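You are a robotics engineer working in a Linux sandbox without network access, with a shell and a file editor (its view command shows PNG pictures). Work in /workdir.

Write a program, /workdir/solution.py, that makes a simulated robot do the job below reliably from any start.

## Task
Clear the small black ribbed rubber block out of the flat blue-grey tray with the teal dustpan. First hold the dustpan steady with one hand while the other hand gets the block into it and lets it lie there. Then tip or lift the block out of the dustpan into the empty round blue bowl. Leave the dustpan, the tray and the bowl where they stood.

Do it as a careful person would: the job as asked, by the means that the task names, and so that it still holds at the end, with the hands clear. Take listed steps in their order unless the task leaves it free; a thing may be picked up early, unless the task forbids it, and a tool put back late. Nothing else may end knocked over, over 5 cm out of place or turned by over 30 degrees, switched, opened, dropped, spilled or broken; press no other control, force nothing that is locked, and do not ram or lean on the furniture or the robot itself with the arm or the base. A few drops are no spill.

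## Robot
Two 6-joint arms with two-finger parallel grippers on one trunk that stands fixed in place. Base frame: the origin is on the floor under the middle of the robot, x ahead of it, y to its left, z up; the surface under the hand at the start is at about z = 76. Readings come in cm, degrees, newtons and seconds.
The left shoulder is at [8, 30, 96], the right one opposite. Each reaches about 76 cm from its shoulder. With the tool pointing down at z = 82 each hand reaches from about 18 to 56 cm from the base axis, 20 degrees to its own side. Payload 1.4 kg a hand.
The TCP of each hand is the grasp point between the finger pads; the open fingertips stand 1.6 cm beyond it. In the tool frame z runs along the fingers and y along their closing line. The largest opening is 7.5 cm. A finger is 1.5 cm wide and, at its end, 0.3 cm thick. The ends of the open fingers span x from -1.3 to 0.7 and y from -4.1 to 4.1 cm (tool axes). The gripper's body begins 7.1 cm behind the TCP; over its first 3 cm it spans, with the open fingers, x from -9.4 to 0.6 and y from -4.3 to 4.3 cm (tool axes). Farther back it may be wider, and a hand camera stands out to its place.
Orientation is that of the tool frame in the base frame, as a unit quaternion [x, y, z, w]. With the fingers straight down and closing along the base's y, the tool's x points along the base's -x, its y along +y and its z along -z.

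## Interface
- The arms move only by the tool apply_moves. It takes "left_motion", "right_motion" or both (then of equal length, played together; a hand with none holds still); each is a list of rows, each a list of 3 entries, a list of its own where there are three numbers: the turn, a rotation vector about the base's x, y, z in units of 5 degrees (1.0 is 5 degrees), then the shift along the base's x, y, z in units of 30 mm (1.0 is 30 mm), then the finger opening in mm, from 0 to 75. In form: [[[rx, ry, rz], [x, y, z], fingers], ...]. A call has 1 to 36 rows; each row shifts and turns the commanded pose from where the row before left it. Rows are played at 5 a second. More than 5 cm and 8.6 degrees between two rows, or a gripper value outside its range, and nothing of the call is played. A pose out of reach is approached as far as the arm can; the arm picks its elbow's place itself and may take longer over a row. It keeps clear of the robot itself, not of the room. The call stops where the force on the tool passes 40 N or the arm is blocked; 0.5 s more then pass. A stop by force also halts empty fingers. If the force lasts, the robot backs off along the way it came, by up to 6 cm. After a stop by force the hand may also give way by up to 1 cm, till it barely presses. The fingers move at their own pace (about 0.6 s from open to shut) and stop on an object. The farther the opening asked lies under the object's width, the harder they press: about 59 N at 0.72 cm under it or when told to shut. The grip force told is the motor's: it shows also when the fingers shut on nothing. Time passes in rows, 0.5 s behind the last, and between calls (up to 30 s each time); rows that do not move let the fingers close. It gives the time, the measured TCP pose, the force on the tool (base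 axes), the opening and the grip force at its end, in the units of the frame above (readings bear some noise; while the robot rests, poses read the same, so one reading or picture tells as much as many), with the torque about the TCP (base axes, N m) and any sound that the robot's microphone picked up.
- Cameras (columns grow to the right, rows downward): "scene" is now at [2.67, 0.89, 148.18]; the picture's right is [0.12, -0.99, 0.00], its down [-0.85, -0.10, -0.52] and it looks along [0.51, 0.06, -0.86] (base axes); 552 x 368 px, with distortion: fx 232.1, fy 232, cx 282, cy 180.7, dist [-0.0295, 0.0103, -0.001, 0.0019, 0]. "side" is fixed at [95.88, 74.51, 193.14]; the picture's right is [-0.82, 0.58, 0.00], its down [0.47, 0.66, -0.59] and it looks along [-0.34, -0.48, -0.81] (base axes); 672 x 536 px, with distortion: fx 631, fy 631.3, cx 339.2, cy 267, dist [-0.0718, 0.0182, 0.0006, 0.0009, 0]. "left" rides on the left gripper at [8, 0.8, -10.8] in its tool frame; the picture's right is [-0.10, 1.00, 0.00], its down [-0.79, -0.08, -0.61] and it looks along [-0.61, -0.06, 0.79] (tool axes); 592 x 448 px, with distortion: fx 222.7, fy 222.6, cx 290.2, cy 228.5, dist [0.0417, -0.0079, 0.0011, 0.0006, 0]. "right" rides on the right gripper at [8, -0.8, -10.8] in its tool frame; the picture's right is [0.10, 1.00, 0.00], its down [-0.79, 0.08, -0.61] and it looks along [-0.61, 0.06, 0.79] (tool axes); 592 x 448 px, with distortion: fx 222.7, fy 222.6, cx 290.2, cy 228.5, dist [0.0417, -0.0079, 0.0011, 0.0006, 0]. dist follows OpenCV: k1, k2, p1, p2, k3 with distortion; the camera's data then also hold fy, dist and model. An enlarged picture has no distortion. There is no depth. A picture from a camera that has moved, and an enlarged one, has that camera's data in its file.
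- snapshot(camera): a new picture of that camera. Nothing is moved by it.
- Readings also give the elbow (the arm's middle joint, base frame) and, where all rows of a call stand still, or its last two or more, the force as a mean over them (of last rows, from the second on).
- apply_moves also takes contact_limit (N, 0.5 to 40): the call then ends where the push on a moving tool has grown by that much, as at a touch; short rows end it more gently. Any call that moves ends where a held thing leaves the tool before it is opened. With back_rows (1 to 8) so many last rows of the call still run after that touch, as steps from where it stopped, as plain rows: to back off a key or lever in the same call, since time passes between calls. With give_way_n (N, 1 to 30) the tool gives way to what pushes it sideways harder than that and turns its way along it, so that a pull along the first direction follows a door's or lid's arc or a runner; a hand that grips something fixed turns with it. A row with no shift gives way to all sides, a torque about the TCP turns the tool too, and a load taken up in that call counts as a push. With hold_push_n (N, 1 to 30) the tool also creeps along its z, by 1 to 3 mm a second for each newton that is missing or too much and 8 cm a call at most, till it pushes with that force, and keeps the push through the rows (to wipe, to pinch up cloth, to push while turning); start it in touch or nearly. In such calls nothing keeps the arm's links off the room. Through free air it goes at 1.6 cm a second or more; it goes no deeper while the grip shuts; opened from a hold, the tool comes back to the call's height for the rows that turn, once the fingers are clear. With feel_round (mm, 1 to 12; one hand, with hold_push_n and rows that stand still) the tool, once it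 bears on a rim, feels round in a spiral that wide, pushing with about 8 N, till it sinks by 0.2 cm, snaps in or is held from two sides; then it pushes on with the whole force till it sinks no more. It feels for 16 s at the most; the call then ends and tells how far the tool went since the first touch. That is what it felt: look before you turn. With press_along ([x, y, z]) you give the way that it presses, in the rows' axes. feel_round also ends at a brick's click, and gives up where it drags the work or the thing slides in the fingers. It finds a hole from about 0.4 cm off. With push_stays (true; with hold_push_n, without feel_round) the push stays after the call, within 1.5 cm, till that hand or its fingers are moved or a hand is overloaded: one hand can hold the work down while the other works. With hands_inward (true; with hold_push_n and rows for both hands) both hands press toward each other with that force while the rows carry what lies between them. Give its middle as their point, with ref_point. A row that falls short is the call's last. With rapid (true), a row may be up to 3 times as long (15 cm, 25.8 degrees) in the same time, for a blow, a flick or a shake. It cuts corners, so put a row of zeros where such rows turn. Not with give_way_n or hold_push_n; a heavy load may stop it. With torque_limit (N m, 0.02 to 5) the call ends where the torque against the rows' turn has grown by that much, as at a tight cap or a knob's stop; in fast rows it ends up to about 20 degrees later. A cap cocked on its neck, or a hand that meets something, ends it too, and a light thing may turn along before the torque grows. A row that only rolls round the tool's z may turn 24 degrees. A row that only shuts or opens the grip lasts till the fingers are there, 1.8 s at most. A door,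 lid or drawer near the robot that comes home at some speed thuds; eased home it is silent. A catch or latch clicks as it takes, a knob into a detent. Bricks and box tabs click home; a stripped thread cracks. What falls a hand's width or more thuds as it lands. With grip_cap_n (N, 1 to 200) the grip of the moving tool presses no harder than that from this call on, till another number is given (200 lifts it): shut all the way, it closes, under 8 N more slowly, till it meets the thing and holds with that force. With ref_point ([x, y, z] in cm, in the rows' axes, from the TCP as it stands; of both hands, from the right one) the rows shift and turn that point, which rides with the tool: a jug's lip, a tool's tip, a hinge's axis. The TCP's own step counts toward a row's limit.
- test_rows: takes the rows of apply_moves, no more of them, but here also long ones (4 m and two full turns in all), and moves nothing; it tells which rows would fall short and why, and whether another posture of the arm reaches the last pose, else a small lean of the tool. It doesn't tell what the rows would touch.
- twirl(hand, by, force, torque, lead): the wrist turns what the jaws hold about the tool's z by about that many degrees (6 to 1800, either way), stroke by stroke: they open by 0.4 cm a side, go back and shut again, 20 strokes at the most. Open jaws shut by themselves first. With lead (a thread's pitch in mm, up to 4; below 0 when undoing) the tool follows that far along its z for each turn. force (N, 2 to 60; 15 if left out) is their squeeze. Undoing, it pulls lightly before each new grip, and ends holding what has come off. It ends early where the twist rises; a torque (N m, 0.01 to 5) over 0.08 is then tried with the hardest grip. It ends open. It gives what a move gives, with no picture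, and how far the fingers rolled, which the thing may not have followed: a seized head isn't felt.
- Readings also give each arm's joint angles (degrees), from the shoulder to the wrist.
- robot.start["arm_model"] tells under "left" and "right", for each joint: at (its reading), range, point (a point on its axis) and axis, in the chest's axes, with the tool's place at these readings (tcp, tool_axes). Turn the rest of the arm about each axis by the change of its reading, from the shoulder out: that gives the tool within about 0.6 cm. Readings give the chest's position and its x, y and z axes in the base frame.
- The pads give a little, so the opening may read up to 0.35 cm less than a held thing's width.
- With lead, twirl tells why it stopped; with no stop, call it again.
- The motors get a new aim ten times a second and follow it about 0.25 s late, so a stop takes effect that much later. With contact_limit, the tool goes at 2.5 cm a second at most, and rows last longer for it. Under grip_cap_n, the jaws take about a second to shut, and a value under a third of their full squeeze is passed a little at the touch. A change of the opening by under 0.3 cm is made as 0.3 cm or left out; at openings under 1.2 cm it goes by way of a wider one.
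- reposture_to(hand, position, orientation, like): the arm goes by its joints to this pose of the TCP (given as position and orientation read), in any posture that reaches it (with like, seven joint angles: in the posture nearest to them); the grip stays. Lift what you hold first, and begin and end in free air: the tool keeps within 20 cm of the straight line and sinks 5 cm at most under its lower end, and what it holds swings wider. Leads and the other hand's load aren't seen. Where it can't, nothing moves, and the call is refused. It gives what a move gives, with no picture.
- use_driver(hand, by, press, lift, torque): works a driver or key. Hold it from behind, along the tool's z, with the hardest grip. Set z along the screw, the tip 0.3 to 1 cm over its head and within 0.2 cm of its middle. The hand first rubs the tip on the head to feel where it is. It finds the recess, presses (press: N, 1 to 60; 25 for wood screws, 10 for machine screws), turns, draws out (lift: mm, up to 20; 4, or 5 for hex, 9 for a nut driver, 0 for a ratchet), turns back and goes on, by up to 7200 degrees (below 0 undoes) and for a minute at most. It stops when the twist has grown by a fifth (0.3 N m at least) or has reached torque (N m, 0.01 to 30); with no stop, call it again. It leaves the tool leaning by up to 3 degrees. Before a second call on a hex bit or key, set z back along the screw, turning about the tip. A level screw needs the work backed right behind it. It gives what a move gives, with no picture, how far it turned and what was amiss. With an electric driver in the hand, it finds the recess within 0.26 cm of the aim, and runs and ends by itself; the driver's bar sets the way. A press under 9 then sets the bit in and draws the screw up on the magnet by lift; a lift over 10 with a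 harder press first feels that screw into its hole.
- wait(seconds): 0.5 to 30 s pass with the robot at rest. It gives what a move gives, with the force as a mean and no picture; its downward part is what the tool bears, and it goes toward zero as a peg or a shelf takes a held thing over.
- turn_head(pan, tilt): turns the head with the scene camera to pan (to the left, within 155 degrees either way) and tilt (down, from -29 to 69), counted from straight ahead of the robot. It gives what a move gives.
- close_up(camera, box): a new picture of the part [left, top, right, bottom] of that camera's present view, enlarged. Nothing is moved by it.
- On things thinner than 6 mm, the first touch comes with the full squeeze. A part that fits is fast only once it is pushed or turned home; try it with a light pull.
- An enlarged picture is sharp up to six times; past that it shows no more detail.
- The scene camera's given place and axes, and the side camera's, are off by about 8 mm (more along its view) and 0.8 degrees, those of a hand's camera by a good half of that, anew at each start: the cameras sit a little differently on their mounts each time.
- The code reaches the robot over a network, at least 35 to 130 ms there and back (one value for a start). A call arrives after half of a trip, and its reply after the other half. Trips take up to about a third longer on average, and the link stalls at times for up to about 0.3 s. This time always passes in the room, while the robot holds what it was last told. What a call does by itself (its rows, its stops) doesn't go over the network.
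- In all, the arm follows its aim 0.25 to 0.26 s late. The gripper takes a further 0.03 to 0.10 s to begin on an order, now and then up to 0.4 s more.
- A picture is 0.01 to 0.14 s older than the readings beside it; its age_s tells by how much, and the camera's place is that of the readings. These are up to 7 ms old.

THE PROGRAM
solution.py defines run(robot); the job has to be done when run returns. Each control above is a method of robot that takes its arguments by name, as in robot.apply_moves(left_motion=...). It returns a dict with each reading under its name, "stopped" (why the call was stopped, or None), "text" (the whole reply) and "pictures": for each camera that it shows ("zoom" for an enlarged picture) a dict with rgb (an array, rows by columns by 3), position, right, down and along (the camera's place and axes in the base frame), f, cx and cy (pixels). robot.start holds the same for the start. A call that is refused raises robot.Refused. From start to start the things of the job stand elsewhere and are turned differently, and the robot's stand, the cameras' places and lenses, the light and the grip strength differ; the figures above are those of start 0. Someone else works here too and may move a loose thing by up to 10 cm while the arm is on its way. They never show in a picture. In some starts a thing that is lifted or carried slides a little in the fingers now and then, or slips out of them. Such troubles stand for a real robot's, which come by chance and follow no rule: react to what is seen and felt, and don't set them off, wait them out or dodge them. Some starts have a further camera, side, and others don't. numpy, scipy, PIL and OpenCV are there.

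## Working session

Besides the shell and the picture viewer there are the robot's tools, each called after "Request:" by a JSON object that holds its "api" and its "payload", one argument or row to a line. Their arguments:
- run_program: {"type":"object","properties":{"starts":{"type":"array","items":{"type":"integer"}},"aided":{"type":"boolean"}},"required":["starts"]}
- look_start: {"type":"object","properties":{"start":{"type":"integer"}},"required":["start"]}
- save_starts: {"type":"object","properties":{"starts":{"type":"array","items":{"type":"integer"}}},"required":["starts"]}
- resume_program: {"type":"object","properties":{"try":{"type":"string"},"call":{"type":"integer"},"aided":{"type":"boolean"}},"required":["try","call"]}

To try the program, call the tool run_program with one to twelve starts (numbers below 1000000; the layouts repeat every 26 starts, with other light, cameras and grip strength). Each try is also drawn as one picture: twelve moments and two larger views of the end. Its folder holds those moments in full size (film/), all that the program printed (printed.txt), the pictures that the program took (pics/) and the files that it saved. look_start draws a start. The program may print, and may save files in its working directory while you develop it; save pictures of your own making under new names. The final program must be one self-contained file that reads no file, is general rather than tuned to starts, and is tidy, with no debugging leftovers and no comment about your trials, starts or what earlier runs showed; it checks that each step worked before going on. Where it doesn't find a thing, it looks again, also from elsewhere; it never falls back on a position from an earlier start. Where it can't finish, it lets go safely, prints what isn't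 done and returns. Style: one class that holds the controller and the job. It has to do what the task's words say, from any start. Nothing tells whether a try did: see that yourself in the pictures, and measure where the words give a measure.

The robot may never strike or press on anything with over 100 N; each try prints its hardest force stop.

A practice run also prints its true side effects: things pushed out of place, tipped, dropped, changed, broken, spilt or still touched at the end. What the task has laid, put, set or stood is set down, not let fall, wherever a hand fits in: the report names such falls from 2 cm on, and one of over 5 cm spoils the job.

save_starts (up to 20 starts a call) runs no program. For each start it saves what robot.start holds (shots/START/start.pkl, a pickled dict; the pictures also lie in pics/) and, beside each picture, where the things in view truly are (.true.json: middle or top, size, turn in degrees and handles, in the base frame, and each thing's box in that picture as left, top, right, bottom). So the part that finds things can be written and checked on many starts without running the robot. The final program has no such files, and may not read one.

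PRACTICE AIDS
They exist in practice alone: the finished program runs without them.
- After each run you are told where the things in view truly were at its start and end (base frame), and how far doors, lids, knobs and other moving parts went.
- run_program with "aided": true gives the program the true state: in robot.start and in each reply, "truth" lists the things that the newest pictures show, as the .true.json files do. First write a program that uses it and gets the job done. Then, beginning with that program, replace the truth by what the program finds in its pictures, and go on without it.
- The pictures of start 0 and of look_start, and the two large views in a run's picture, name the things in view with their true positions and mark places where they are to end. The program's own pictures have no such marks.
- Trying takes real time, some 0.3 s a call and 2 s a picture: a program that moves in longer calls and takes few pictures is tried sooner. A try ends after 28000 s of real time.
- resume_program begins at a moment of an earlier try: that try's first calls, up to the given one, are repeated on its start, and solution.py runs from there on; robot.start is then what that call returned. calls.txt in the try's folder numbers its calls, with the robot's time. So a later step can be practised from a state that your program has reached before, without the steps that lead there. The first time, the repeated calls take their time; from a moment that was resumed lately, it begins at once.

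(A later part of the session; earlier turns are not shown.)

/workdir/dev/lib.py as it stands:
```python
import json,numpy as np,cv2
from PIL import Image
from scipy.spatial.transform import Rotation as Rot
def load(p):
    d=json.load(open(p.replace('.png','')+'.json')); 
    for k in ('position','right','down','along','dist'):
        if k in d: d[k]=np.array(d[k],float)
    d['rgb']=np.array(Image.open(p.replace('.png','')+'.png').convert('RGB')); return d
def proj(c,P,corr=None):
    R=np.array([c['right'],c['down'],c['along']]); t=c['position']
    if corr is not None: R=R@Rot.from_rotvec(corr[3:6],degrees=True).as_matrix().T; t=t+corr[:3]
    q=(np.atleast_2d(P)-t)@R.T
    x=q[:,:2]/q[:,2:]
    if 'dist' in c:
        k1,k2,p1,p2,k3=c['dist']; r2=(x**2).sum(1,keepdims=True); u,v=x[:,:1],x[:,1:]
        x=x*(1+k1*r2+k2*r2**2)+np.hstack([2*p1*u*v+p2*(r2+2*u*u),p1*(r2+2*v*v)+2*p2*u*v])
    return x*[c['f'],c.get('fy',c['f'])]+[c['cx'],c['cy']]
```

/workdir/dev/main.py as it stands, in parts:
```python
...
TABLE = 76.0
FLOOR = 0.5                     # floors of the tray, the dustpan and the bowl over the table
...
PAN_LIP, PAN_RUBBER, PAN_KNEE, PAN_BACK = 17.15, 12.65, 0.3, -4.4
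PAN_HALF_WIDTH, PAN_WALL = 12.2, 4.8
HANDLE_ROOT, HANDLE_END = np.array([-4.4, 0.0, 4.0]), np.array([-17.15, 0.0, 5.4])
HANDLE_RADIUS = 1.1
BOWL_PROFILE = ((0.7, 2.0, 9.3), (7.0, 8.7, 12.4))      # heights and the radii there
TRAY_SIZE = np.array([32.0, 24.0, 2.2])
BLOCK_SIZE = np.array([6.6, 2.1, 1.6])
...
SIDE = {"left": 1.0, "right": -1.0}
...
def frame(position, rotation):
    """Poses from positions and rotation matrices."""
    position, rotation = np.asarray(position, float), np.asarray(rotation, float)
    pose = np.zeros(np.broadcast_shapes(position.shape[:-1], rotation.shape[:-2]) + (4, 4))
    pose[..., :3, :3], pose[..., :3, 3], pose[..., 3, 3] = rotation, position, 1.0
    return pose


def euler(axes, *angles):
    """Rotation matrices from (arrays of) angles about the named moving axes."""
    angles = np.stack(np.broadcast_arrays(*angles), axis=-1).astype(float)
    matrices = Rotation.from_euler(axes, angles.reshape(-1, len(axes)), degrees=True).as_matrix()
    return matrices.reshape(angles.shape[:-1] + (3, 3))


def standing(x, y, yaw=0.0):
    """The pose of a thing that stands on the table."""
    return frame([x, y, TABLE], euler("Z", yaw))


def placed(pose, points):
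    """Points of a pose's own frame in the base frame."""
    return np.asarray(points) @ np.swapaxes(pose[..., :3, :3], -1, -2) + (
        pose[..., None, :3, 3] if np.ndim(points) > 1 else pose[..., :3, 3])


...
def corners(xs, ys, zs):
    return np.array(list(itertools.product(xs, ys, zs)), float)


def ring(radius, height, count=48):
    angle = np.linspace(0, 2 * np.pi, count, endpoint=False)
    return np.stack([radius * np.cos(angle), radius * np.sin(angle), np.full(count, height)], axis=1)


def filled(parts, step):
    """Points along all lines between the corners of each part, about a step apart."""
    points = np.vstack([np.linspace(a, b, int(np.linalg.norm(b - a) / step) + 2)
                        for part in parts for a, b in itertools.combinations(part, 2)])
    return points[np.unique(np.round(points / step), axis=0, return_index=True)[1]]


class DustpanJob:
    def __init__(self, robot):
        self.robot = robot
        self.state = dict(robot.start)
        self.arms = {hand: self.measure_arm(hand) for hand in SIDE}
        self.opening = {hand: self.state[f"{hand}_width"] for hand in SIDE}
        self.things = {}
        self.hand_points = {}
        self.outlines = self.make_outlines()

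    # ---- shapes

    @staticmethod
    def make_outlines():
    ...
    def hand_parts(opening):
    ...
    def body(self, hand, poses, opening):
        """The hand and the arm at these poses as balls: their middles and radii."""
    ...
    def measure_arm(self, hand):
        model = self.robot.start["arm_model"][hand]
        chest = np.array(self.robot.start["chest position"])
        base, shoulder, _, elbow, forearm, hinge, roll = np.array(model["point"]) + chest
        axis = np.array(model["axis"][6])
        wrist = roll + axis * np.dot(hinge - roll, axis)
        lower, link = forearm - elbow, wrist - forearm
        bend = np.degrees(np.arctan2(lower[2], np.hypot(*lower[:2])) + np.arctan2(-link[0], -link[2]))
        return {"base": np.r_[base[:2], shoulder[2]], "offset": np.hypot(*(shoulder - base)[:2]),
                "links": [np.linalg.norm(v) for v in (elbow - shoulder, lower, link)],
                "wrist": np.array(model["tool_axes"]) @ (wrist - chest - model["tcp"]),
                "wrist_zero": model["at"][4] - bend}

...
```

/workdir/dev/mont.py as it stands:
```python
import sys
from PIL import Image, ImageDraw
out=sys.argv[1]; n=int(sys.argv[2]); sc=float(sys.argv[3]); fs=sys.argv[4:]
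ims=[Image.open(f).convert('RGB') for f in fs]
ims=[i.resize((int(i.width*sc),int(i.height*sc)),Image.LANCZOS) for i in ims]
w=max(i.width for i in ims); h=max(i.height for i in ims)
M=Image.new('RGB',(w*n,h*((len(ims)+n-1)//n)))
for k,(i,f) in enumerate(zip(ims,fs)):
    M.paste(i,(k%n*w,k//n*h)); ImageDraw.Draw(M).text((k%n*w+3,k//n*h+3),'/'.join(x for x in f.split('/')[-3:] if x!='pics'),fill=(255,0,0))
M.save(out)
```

View /workdir/runs/007_start2/film.png

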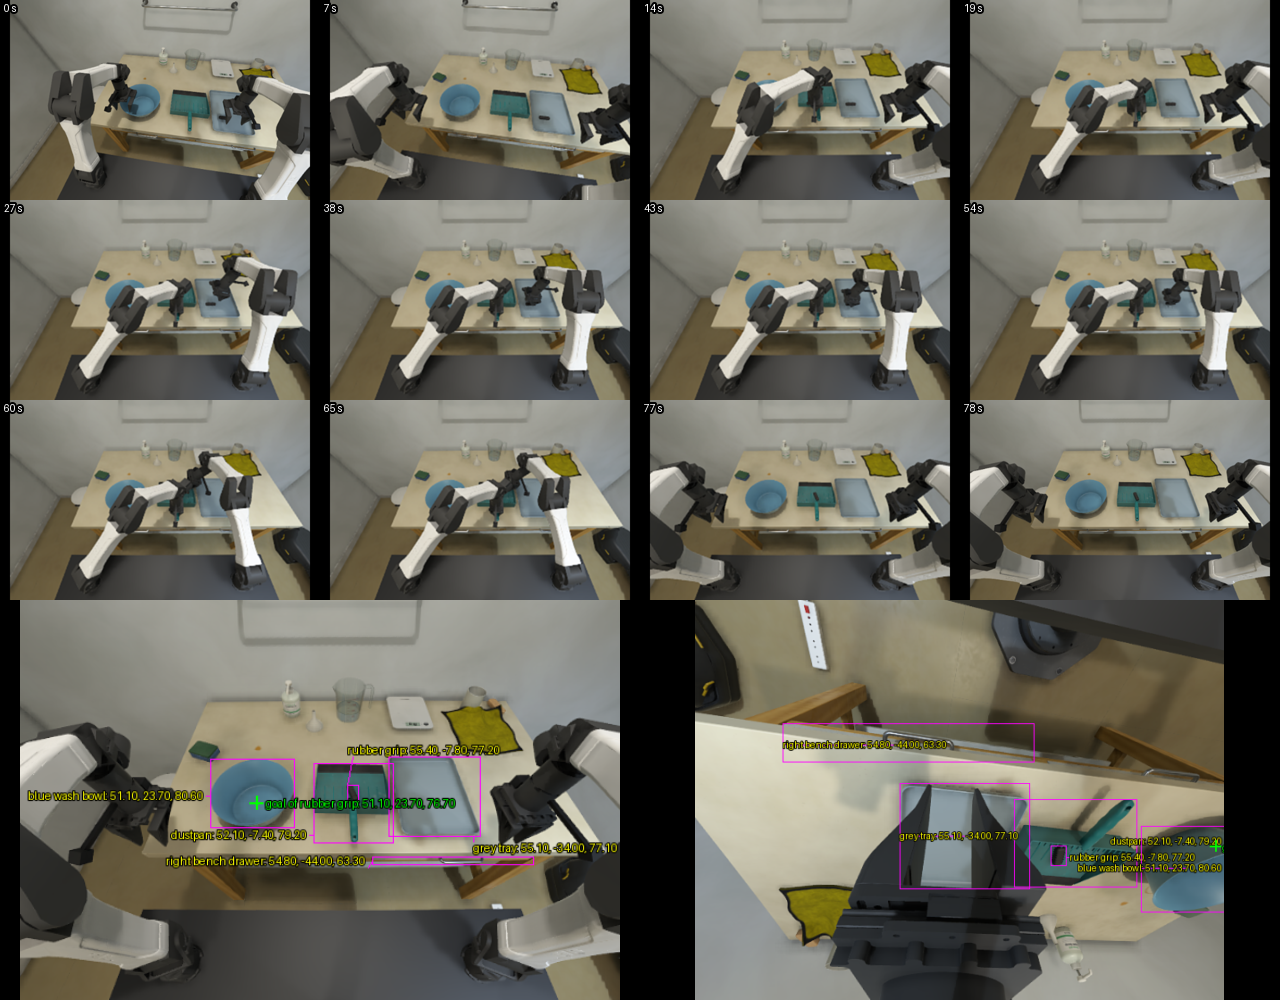

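```bash
cd /workdir; P=runs/007_start2/pics; ls $P/*png | xargs -n1 basename | tr '\n' ' '; python3 dev/mont.py /tmp/a.png 4 0.7 $(ls $P/*left.png $P/*right.png | grep -v /000) $(ls runs/007_start0/pics/*left.png | sed -n 2,3p)
```

```text
000_left.png 000_right.png 000_scene.png 000_side.png 007_scene.png 008_zoom.png 010_left.png 013_left.png 015_left.png 020_left.png 022_left.png 025_right.png 028_right.png 054_right.png 058_right.png 060_right.png 063_right.png 066_right.png 070_right.png 077_zoom.png 
```

View /tmp/a.png

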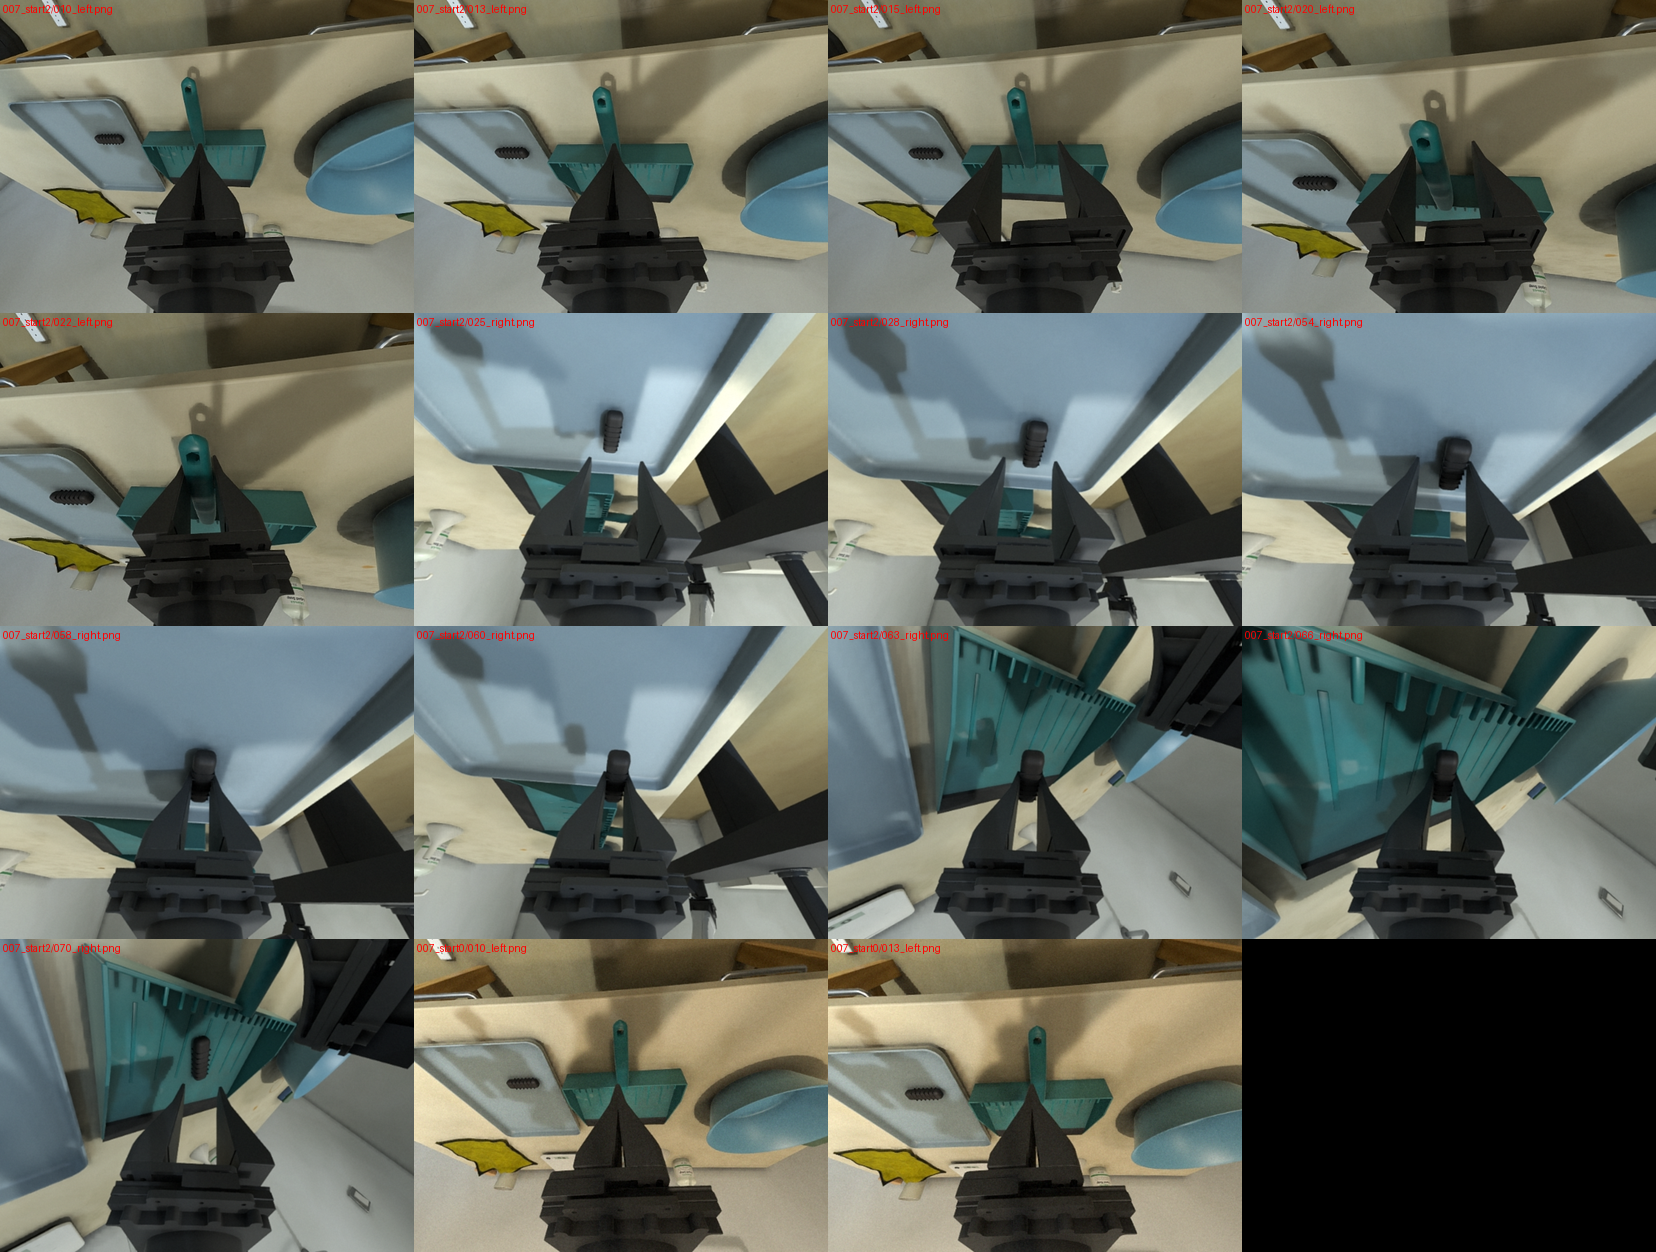

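```bash
cd /workdir; cat > /tmp/col.py <<'E'
import sys,glob,os; sys.path.insert(0,'dev'); sys.path.insert(0,'/tmp')
from lib import *; from t import mk; from main import *
rows={}
for d in sorted(glob.glob('shots/*')):
    s=int(d.split('/')[1]); j=mk(s); T=j.things
    for cam in ('scene','side'):
        c=load(f'{d}/pics/000_{cam}'); im=cv2.GaussianBlur(c['rgb'].astype(np.float32),(0,0),.8)+4
        L=np.log(im); F=np.stack([L[...,1]-L[...,0],L[...,2]-L[...,1],L[...,1]],-1)
        def samp(P):
            u=proj(c,P).round().astype(int); u=u[(u>0).all(1)&(u[:,0]<im.shape[1])&(u[:,1]<im.shape[0])]; return F[u[:,1],u[:,0]]
        tx=T['tray'][0,3]
        tab=samp(corners(np.linspace(tx-12,tx+25,12),np.linspace(-45,45,25),[76])); 
        lum=tab[:,2]; tab=tab[(tab[:,1]<np.percentile(tab[:,1],50))&(lum>np.percentile(lum,30))]; w=np.median(tab,0)
        rows.setdefault(cam+' white',[]).append(w)
        for n,P in dict(pan=placed(T['pan'],corners(np.linspace(1,9,5),np.linspace(-8,8,7),[.5])),bowl=placed(standing(*T['bowl'][:2,3]),corners(np.linspace(-2,8,5),np.linspace(-7,0,5),[9])),tray=placed(standing(*T['tray'][:2,3]),corners(np.linspace(-1,12,7),np.linspace(2,9,4),[.5])),block=placed(T['block'],corners([-1,0,1],[0],[1.2]))).items():
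            v=samp(P)-w
            if n!='block': v=v[v[:,2]>np.median(v[:,2])-.5]
            if len(v): rows.setdefault(cam+' '+n,[]).append(np.median(v,0))
for k,v in rows.items(): print(k,*[np.percentile(np.array(v)[:,i],[0,10,50,90,100]).round(2) for i in range(3)])
import pickle
for f in sorted(glob.glob('runs/007_start*/shot_0[012]*.pkl'))[::3]:
    d=pickle.load(open(f,'rb')); print(f,d['args'],d['pic']['rgb'].mean((0,1)).round())
# chroma plot of a few hand pictures
ims=[]
for f in ['007_start2/pics/013_left','007_start2/pics/025_right','007_start2/pics/070_right','007_start0/pics/013_left']:
    im=cv2.GaussianBlur(load('runs/'+f)['rgb'].astype(np.float32),(0,0),1)+4; L=np.log(im)
    H=np.histogram2d((L[...,2]-L[...,1]).ravel(),(L[...,1]-L[...,0]).ravel(),bins=150,range=[[-.75,.75],[-.4,1.1]])[0]
    C=np.stack([np.histogram2d((L[...,2]-L[...,1]).ravel(),(L[...,1]-L[...,0]).ravel(),bins=150,range=[[-.75,.75],[-.4,1.1]],weights=im[...,i].ravel())[0]/(H+1e-6) for i in range(3)],-1)
    C[H<3]=255; C=cv2.resize(C.clip(0,255).astype('uint8')[::-1],None,fx=2.6,fy=2.6,interpolation=0); C[:,104]=0; C[195]=0; C[:,234]=200; ims.append(C)
Image.fromarray(np.hstack(ims)).save('/tmp/a.png')
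E
python3 /tmp/col.py
```

```text
scene white [-0.13 -0.1  -0.06 -0.01  0.01] [-0.27 -0.24 -0.2  -0.14 -0.12] [4.61 4.98 5.06 5.17 5.3 ]
scene pan [0.53 0.54 0.57 0.59 0.61] [0.15 0.15 0.16 0.17 0.18] [-0.43 -0.42 -0.4  -0.37 -0.36]
scene bowl [0.06 0.42 0.44 0.46 0.46] [0.15 0.32 0.34 0.35 0.37] [-1.21 -0.52 -0.43 -0.39 -0.33]
scene tray [0.14 0.15 0.16 0.18 0.19] [0.19 0.2  0.22 0.25 0.26] [-0.26 -0.24 -0.13 -0.09 -0.04]
scene block [0.04 0.05 0.1  0.18 0.19] [0.13 0.17 0.2  0.25 0.27] [-1.58 -1.51 -1.03 -0.52 -0.17]
side white [-0.13 -0.1  -0.05 -0.01 -0.  ] [-0.3  -0.23 -0.19 -0.15 -0.12] [4.94 4.98 5.08 5.19 5.29]
side pan [0.3  0.41 0.56 0.6  0.64] [0.14 0.15 0.16 0.17 0.18] [-0.48 -0.45 -0.41 -0.34 -0.19]
side bowl [0.28 0.4  0.45 0.49 0.51] [0.26 0.3  0.33 0.37 0.38] [-1.05 -0.97 -0.48 -0.31 -0.15]
side tray [0.12 0.14 0.16 0.17 0.19] [0.18 0.19 0.21 0.24 0.25] [-0.29 -0.25 -0.09 -0.02  0.06]
side block [0.03 0.03 0.05 0.11 0.19] [0.12 0.16 0.18 0.22 0.27] [-1.91 -1.59 -1.16 -0.79 -0.28]
runs/007_start0/shot_006.pkl {'camera': 'scene'} [136. 129. 109.]
runs/007_start0/shot_011.pkl {'camera': 'left'} [128. 122.  98.]
runs/007_start0/shot_018.pkl {'camera': 'left'} [128. 118.  91.]
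runs/007_start2/shot_006.pkl {'camera': 'scene'} [113. 114. 106.]
runs/007_start2/shot_011.pkl {'camera': 'left'} [112. 115. 101.]
runs/007_start2/shot_019.pkl {'camera': 'left'} [103. 103.  87.]
```

View /tmp/a.png

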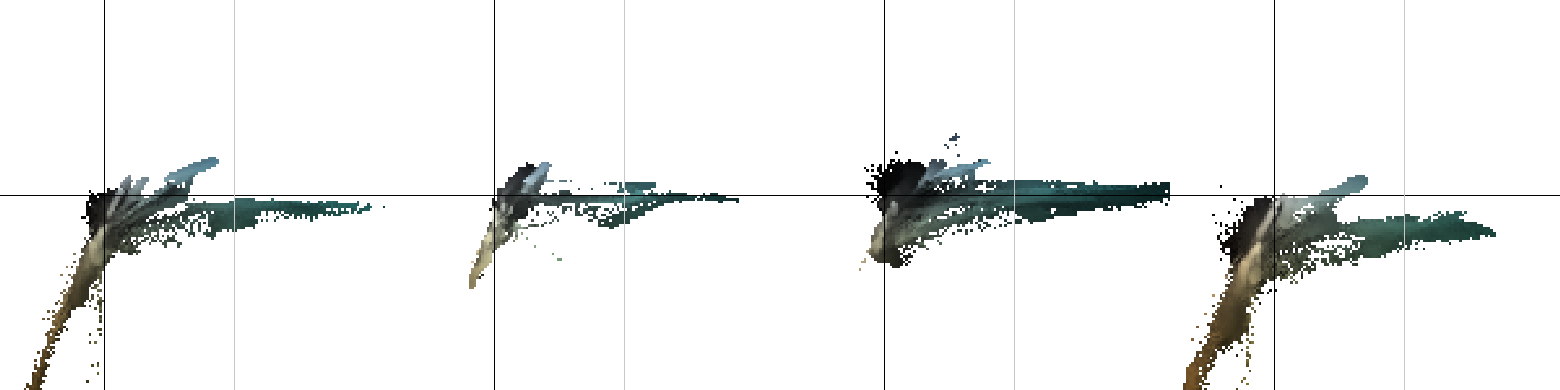

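```bash
cd /workdir; cat > dev/vis.py <<'E'

    # ---- sight

    @staticmethod
    def make_shapes():
        """The convex parts of each thing that show its colour."""
        w = PAN_HALF_WIDTH
        pan = [corners([PAN_BACK], [-w, w], [0, PAN_WALL]), corners([PAN_BACK, PAN_RUBBER], [-w, w], [0.4])]
        for y in (-w, w):
            pan.append(np.array([[PAN_BACK, y, 0], [PAN_BACK, y, PAN_WALL], [PAN_KNEE, y, PAN_WALL],
                                 [PAN_RUBBER + 2, y, 0.6], [PAN_RUBBER + 2, y, 0.2]]))
        pan = [filled([part], 2.0, exact=True) for part in pan]
        section = ring(HANDLE_RADIUS, 0, 12)[:, [2, 0, 1]]
        pan.append(np.vstack([HANDLE_ROOT + section, HANDLE_END + [1.2, 0, -0.1] + section, HANDLE_END + 0.4 * section]))
        x, y, z = TRAY_SIZE / [2, 2, 1]
        tray = np.vstack([corner + ring(2.0, 0, 12) for corner in corners([2 - x, x - 2], [2 - y, y - 2], [z])])
        x, y, z = BLOCK_SIZE / 2
        block = np.vstack([corners([-a, a], [-b, b], [FLOOR + z - c, FLOOR + z + c])
                           for a, b, c in ((x, y - .5, z - .45), (x - .5, y, z - .4), (x - .5, y - .4, z))])
        return {"pan": pan, "tray": [tray], "block": [block], "bowl": [ring(BOWL_PROFILE[1][-1], BOWL_PROFILE[0][-1])]}

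    @staticmethod
    def project(view, points):
        """Pixels and depths of points."""
        local = (points - view["position"]) @ np.array([view["right"], view["down"], view["along"]]).T
        depth = local[..., 2]
        return local[..., :2] / np.maximum(depth, 0.1)[..., None] * view["f"] + [view["cx"], view["cy"]], depth

    @staticmethod
    def ground(view, pixels, height):
        """Where the rays through pixels meet a level plane."""
        u, v = np.moveaxis((np.asarray(pixels, float) - [view["cx"], view["cy"]]) / view["f"], -1, 0)
        rays = u[..., None] * view["right"] + v[..., None] * view["down"] + view["along"]
        return view["position"] + rays * ((height - view["position"][2]) / np.minimum(rays[..., 2:], -1e-3))

    def draw(self, view, parts, pose, scale=1.0):
        """The silhouette of convex parts at a pose."""
        canvas = np.zeros([int(n * scale) for n in view["rgb"].shape[:2]], np.uint8)
        for part in parts:
            pixels, depth = self.project(view, placed(pose, part))
            pixels = (pixels[depth > 1.0] + 0.5) * scale - 0.5
            if len(pixels) > 2:
                cv2.fillConvexPoly(canvas, cv2.convexHull(np.int32(pixels * 16)), 255, cv2.LINE_8, 4)
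        return canvas.astype(np.float32) / 255

    @staticmethod
    def colours(rgb):
        """Log of green over red, of blue over green, and of green."""
        red, green, blue = cv2.split(np.log(cv2.GaussianBlur(rgb.astype(np.float32), (0, 0), 1.0) + 4))
        return green - red, blue - green, green

    def table_colour(self, view):
        """The bench top's colour in a camera; all other colours are judged against it."""
        spots = corners(np.linspace(42, 78, 40), np.linspace(-50, 50, 80), [TABLE])
        pixels, depth = self.project(view, spots)
        seen = (depth > 1) & np.all((pixels >= 0) & (pixels < view["rgb"].shape[1::-1]), axis=1)
        u, v = pixels[seen].astype(int).T
        samples = np.stack([channel[v, u] for channel in self.colours(view["rgb"])], axis=1)
        samples = samples[(samples[:, 2] > np.percentile(samples[:, 2], 90) - 0.6) & (view["rgb"][v, u].max(axis=1) < 250)]
        warmth = samples[:, 0] + samples[:, 1]
        return np.median(samples[warmth < np.percentile(warmth, 10) + 0.2, :2], axis=0)

    def prepare(self, camera, picture):
        """A picture without distortion, with what the robot hides and with each thing's colour mask."""
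        view = dict(picture, camera=camera)
        if "dist" in picture:
            lens = np.array([[view["f"], 0, view["cx"]], [0, view["fy"], view["cy"]], [0, 0, 1]])
            plain = np.array([[view["f"], 0, view["cx"]], [0, view["f"], view["cy"]], [0, 0, 1]])
            maps = cv2.initUndistortRectifyMap(lens, np.array(view["dist"]), None, plain, view["rgb"].shape[1::-1], cv2.CV_32FC1)
            view["rgb"] = cv2.remap(view["rgb"], *maps, cv2.INTER_LINEAR, borderMode=cv2.BORDER_REPLICATE)
        hidden = np.zeros(view["rgb"].shape[:2], np.float32)
        for hand in SIDE:
            opening = self.state[f"{hand}_width"]
            parts = self.hand_parts(opening) + [corners([-9, 0], [-4.3, 4.3], [-6.0, -10.0])]
            hidden += self.draw(view, parts, self.pose(hand))
            if hand != camera:
                middles, radii = self.body(hand, self.pose(hand), opening)
                pixels, depths = self.project(view, middles)
                for pixel, depth, radius in zip(pixels, depths, radii):
                    if radius > 0 and depth > radius:
                        cv2.circle(hidden, np.int32(pixel).tolist(), int(view["f"] * (radius + 1) / depth), 1, -1)
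        view["open"] = cv2.dilate(hidden, cv2.getStructuringElement(cv2.MORPH_ELLIPSE, (17, 17))) == 0
        cyan, blue, light = self.colours(view["rgb"])
        cyan, blue = cyan - self.table_colours[camera][0], blue - self.table_colours[camera][1]
        size = int(view["f"] * 5.0 / max(view["position"][2] - TABLE, 14)) | 1
        dark = cv2.morphologyEx(light, cv2.MORPH_CLOSE, np.ones((size, size), np.uint8)) - light
        view["masks"] = {"pan": (cyan > 0.27) & (cyan - blue > 0.24) & (blue > -0.08),
                         "bowl": (cyan > 0.27) & (cyan - blue < 0.24) & (blue > 0.24),
                         "tray": (cyan + blue > 0.2) & (cyan > 0.07) & (cyan < 0.27) & (dark < 0.9),
                         "block": (dark > 0.7) & (cyan < 0.3) & (blue > 0.0)}
        return view

    def fit(self, view, name, starts, mask=None, free=False):
        """The pose at which a thing's silhouette covers its colour best, and how well (0 to 1)."""
        parts = self.shapes[name]
        mask = (view["masks"][name] if mask is None else mask) & view["open"]
        pivot = self.pose(view["camera"])[:3, 3] if view["camera"] in SIDE else None

        def shrunk(image, scale):
            return cv2.resize(image.astype(np.float32), [int(n * scale) for n in mask.shape[::-1]], interpolation=cv2.INTER_AREA)

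        seen, visible = shrunk(mask, 0.5), shrunk(view["open"], 0.5)
        start = min(starts, key=lambda pose: np.abs(self.draw(view, parts, pose, 0.5) * visible - seen).sum())

        def moved(change):
            pose = frame(start[:3, 3] + change[:3], euler("Z", change[5]) @ start[:3, :3])
            if pivot is None:
                return pose
            lean = euler("XY", *change[3:5])
            return frame(pivot - lean @ pivot, lean) @ pose

        size = np.sqrt(mask.sum() + 1)
        used = [0, 1] + ([2, 3, 4] if free else []) + ([] if name == "bowl" else [5])
        steps = np.array([0.25, 0.25, 0.25, 1.0, 1.0, 4.0 if name == "block" else 1.2])
        spread = np.array([30, 30, 0.7, 3.0, 3.0, 90])[used]
        change = np.zeros(6)
        for scale, blur, stride in ((0.5, size / 30, 2.5), (1.0, 1.5, 0.8)):
            seen, visible = shrunk(mask, scale), shrunk(view["open"], scale)

            def misfit(change):
                return cv2.GaussianBlur(self.draw(view, parts, moved(change), scale) * visible - seen, (0, 0), blur).ravel()

            for _ in range(8):
                slopes = np.array([(misfit(change + step) - misfit(change - step)) / (2 * step.sum())
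                                   for step in stride * np.diag(steps)[used]], float)
                prior = (4.0 * scale / spread) ** 2
                update = -np.linalg.solve(slopes @ slopes.T + np.diag(prior), slopes @ misfit(change) + prior * change[used])
                change[used] += update
                if np.all(np.abs(update) < 0.15 * stride * steps[used]):
                    break
        drawn = (self.draw(view, parts, moved(change)) > 0.5) & view["open"]
        near = cv2.dilate(drawn.astype(np.uint8), np.ones((int(size / 3) + 3,) * 2, np.uint8)) > 0
        return moved(change), (drawn & mask).sum() / max((drawn | mask & near).sum(), 1)

    def blobs(self, view, name):
        """Patches of a thing's colour on the bench: each with its mask, middle, sides and direction."""
        height = TABLE + {"pan": 1.5, "bowl": BOWL_PROFILE[0][-1], "tray": 1.5, "block": 1.4}[name]
        mask = (view["masks"][name] & view["open"]).astype(np.uint8)
        mask = cv2.morphologyEx(cv2.morphologyEx(mask, cv2.MORPH_CLOSE, np.ones((3, 3))), cv2.MORPH_OPEN, np.ones((3, 3)))
        found = []
        for contour in cv2.findContours(mask, cv2.RETR_EXTERNAL, cv2.CHAIN_APPROX_SIMPLE)[0]:
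            if cv2.contourArea(contour) < 30:
                continue
            outline = self.ground(view, contour[:, 0], height)[:, :2].astype(np.float32)
            middle, sides, angle = cv2.minAreaRect(outline)
            if 28 < middle[0] < 85 and abs(middle[1]) < 58:
                found.append({"mask": cv2.drawContours(np.zeros_like(mask), [contour], 0, 1, -1) > 0,
                              "middle": np.array(middle), "area": cv2.contourArea(outline), "length": max(sides),
                              "width": min(sides), "yaw": angle + (90 if sides[1] > sides[0] else 0)})
        return found

    def find(self, view, name):
        """Search a whole picture for a thing; None if it isn't there."""
        results = []
        for blob in self.blobs(view, name):
            if name == "block" and not (4.0 < blob["length"] < 11 and 1.2 < blob["width"] < 5.5):
                continue
            if name != "block" and not (170 < blob["area"] < 1100):
                continue
            turns = {"pan": range(0, 360, 15), "tray": range(0, 180, 15), "block": (-20, 0, 20), "bowl": [0]}[name]
            starts = [standing(*blob["middle"], blob["yaw"] + turn) for turn in turns]
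            results.append(self.fit(view, name, starts, blob["mask"]))
        return max(results, key=lambda result: result[1], default=(None, 0))
E
python3 - <<'E'
s=open('dev/main.py').read()
s=s.replace('''def filled(parts, step):''','''def filled(parts, step, exact=False):''').replace('''    return points[np.unique(''','''    return points if exact else points[np.unique(''')
s=s.replace('''        self.outlines = self.make_outlines()
''','''        self.outlines = self.make_outlines()
        self.shapes = self.make_shapes()
        self.table_colours = {camera: self.table_colour(robot.start["pictures"][camera]) for camera in ("scene", *SIDE)}
''')
open('dev/main.py','w').write(s+open('dev/vis.py').read())
E
cat > dev/vt.py <<'E'
import sys,glob,pickle,time; sys.path.insert(0,'dev')
from main import *
from PIL import Image
import json
class R: pass
def job(run):
    r=R(); from lib import load
    d=pickle.load(open(sorted(glob.glob(run+'/shot_*.pkl'))[0],'rb'))
    r.start=dict(d['state'],arm_model=d['arm_model'],pictures={c:load(f'{run}/pics/000_{c}') for c in('scene','left','right')}); return DustpanJob(r)
def tru(t,n): t=t[n]; return standing(*t['centre'][:2],t['yaw']+(90 if n=='tray' else 0))
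def overlay(j,v,fits):
    im=v['rgb'].copy()
    for n,col in (('pan',(0,255,0)),('bowl',(0,0,255)),('tray',(255,255,255)),('block',(255,0,255))):
        m=v['masks'][n]&v['open']; im[m]=(im[m]*.65+np.array(col)*.35).astype('uint8')
    im[~v['open']]//=2
    for n,p in fits.items():
        if p is not None: cv2.drawContours(im,cv2.findContours((j.draw(v,j.shapes[n],p)>.5).astype('uint8'),cv2.RETR_LIST,1)[0],-1,(255,0,0),1)
    return im
def desc(p,T,at=(0,0,0)):
    if p is None: return 'None'
    e=Rotation.from_matrix(p[:3,:3]@T[:3,:3].T).as_euler('ZYX',degrees=True)[::-1]
    return f"d{np.round(placed(p,np.array(at,float))-placed(T,np.array(at,float)),2).tolist()} r{np.round(e,1).tolist()}"
if __name__=='__main__':
  k=0
  for run in sys.argv[1:]:
    j=job(run); print(run,{a:b.round(2) for a,b in j.table_colours.items()})
    for f in sorted(glob.glob(run+'/shot_*.pkl')):
        d=pickle.load(open(f,'rb')); j.state=d['state']; cam=d['args']['camera']; t0=time.time()
        v=j.prepare(cam,d['pic']); fits={}; out=[]
        for n in ('pan','bowl','tray','block'):
            T=tru(d['truth'],n)
            if cam=='scene' or n=='block': p,q=j.find(v,n)
            elif n=='pan': p,q=j.fit(v,n,[T],free=True)
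            else: continue
            fits[n]=p; out.append(f"{n} {q:.2f} {desc(p,T,(-12.5,0,4.9) if n=='pan' and cam=='left' else (0,0,0))}")
        print(f[-7:-4],cam,'|'.join(out),round(time.time()-t0,1)); Image.fromarray(overlay(j,v,fits)).save(f'/tmp/o{k:02d}.png'); k+=1
E
rm -f /tmp/o??.png; python3 dev/vt.py runs/007_start2 runs/007_start0;  python3 dev/mont.py /tmp/a.png 3 0.9 /tmp/o{01,02,03,04,07,08,14,18,20}.png
```

```text
runs/007_start2 {'scene': array([-0.05, -0.17], dtype=float32), 'left': array([-0.04, -0.21], dtype=float32), 'right': array([-0.02, -0.18], dtype=float32)}
006 scene pan 0.92 d[-0.35, -0.9, 0.0] r[0.0, 0.0, 0.3]|bowl 0.97 d[-0.86, -0.7, 0.0] r[0.0, 0.0, 140.0]|tray 0.97 d[-0.75, -1.18, 0.0] r[0.0, 0.0, 179.2]|block 0.68 d[-0.52, -1.15, 0.0] r[0.0, 0.0, -171.1] 0.3
007 scene pan 0.98 d[-0.37, -0.99, 0.0] r[0.0, 0.0, -0.0]|bowl 0.99 d[-0.94, -0.72, 0.0] r[0.0, 0.0, 140.0]|tray 0.96 d[-0.62, -1.36, 0.0] r[0.0, 0.0, -0.4]|block 0.94 d[-0.55, -1.14, 0.0] r[0.0, 0.0, -179.8] 0.2
009 left pan 0.98 d[0.68, -1.47, 0.21] r[-2.9, -0.0, 0.8]|block 0.93 d[1.82, -2.83, 0.0] r[0.0, 0.0, -177.0] 0.4
011 left pan 0.97 d[0.56, -1.32, 0.18] r[-2.8, -0.5, 1.0]|block 0.91 d[-17.32, -6.1, 0.0] r[0.0, 0.0, -172.8] 0.3
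013 left pan 0.97 d[0.54, -1.31, 0.21] r[-2.4, -0.2, 0.9]|block 0.90 d[-17.35, -5.96, 0.0] r[0.0, 0.0, -173.2] 0.3
017 left pan 0.83 d[0.36, -0.99, 0.36] r[-2.5, -0.4, 0.9]|block 0.00 None 0.1
019 left pan 0.87 d[0.36, -0.94, 0.22] r[-2.7, -0.6, 0.4]|block 0.00 None 0.1
021 right pan 0.92 d[1.93, 2.0, -0.73] r[-1.2, -2.7, -4.7]|block 0.85 d[0.57, 0.26, 0.0] r[0.0, 0.0, -179.7] 0.3
024 right pan 0.92 d[1.7, 2.7, -0.34] r[-0.4, -2.0, -4.4]|block 0.78 d[0.5, 0.39, 0.0] r[0.0, 0.0, 179.3] 0.4
046 right pan 0.89 d[-0.29, 3.13, 0.39] r[0.9, 0.7, 3.0]|block 0.81 d[0.4, 0.26, 0.0] r[0.0, 0.0, -177.4] 0.4
049 right pan 0.92 d[0.79, 3.47, 0.33] r[0.8, -2.1, -3.8]|block 0.67 d[-9.91, -6.82, 0.0] r[0.0, 0.0, 170.2] 0.4
051 right pan 0.93 d[1.87, 1.56, -0.26] r[-0.8, -1.6, -2.3]|block 0.49 d[-9.47, -6.79, 0.0] r[0.0, 0.0, -177.3] 0.2
053 right pan 0.93 d[1.43, 2.38, -0.55] r[1.2, -2.3, -2.2]|block 0.86 d[16.97, 15.85, 0.0] r[0.0, 0.0, 175.2] 0.3
056 right pan 0.91 d[1.02, 0.88, 0.19] r[1.6, 1.5, -0.6]|block 0.85 d[8.26, 25.42, 0.0] r[0.0, 0.0, 93.0] 0.4
059 right pan 0.93 d[1.68, 1.67, -0.43] r[1.7, -1.4, -2.2]|block 0.89 d[18.17, 29.19, 0.0] r[0.0, 0.0, 173.3] 0.5
064 scene pan 0.97 d[-0.37, -0.97, 0.0] r[0.0, 0.0, 0.6]|bowl 0.99 d[-0.94, -0.73, 0.0] r[0.0, 0.0, 166.0]|tray 0.96 d[-0.67, -1.33, 0.0] r[0.0, 0.0, -0.1]|block 0.62 d[-14.89, 33.89, 0.0] r[0.0, 0.0, -113.9] 0.2
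runs/007_start0 {'scene': array([-0.11, -0.27], dtype=float32), 'left': array([-0.12, -0.29], dtype=float32), 'right': array([-0.08, -0.24], dtype=float32)}
006 scene pan 0.87 d[-1.16, -0.28, 0.0] r[0.0, 0.0, 0.0]|bowl 0.91 d[-1.37, -0.74, 0.0] r[0.0, 0.0, -51.9]|tray 0.97 d[-1.94, -0.18, 0.0] r[0.0, 0.0, 179.6]|block 0.44 d[-1.76, 0.04, 0.0] r[0.0, 0.0, -176.2] 0.3
007 scene pan 0.93 d[-1.39, -0.38, 0.0] r[0.0, 0.0, -1.0]|bowl 0.96 d[-1.38, -0.79, 0.0] r[0.0, 0.0, -42.6]|tray 0.98 d[-1.93, -0.2, 0.0] r[0.0, 0.0, 179.5]|block 0.84 d[-1.83, -0.08, 0.0] r[0.0, 0.0, -179.5] 0.3
009 left pan 0.97 d[0.7, 0.47, -0.11] r[0.7, 0.7, -2.3]|block 0.91 d[-0.96, 0.58, 0.0] r[0.0, 0.0, 178.5] 0.3
011 left pan 0.97 d[0.81, 0.6, -0.0] r[0.7, 0.8, -2.2]|block 0.91 d[-0.86, 0.8, 0.0] r[0.0, 0.0, 178.9] 0.2
013 left pan 0.96 d[0.84, 0.56, -0.07] r[0.9, 0.8, -2.1]|block 0.91 d[-0.76, 0.76, 0.0] r[0.0, 0.0, 178.8] 0.1
016 left pan 0.65 d[1.65, -0.0, -0.38] r[0.4, -0.2, -1.3]|block 0.92 d[-0.96, 0.84, 0.0] r[0.0, 0.0, 178.7] 0.3
018 left pan 0.98 d[0.83, 0.42, 0.05] r[-0.0, -0.2, -3.2]|block 0.92 d[-0.88, 0.84, 0.0] r[0.0, 0.0, 178.9] 0.3
020 right pan 0.92 d[-1.66, 2.46, -0.62] r[-1.1, 0.4, -2.2]|block 0.86 d[-0.57, 0.58, 0.0] r[0.0, 0.0, -176.2] 0.2
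023 right pan 0.93 d[-1.72, 2.96, -0.5] r[-0.9, 1.0, -2.3]|block 0.80 d[-0.3, 0.4, 0.0] r[0.0, 0.0, -176.4] 0.3
045 right pan 0.90 d[-1.07, 4.75, -0.95] r[-1.5, 1.3, -3.8]|block 0.85 d[-10.11, -8.76, 0.0] r[0.0, 0.0, 175.0] 0.4
048 right pan 0.93 d[-2.7, 3.16, 0.05] r[-0.1, 1.3, -2.7]|block 0.86 d[0.27, 0.27, 0.0] r[0.0, 0.0, 175.2] 0.4
050 right pan 0.95 d[-1.03, 2.66, -0.93] r[-1.4, 0.9, -2.2]|block 0.00 None 0.3
```

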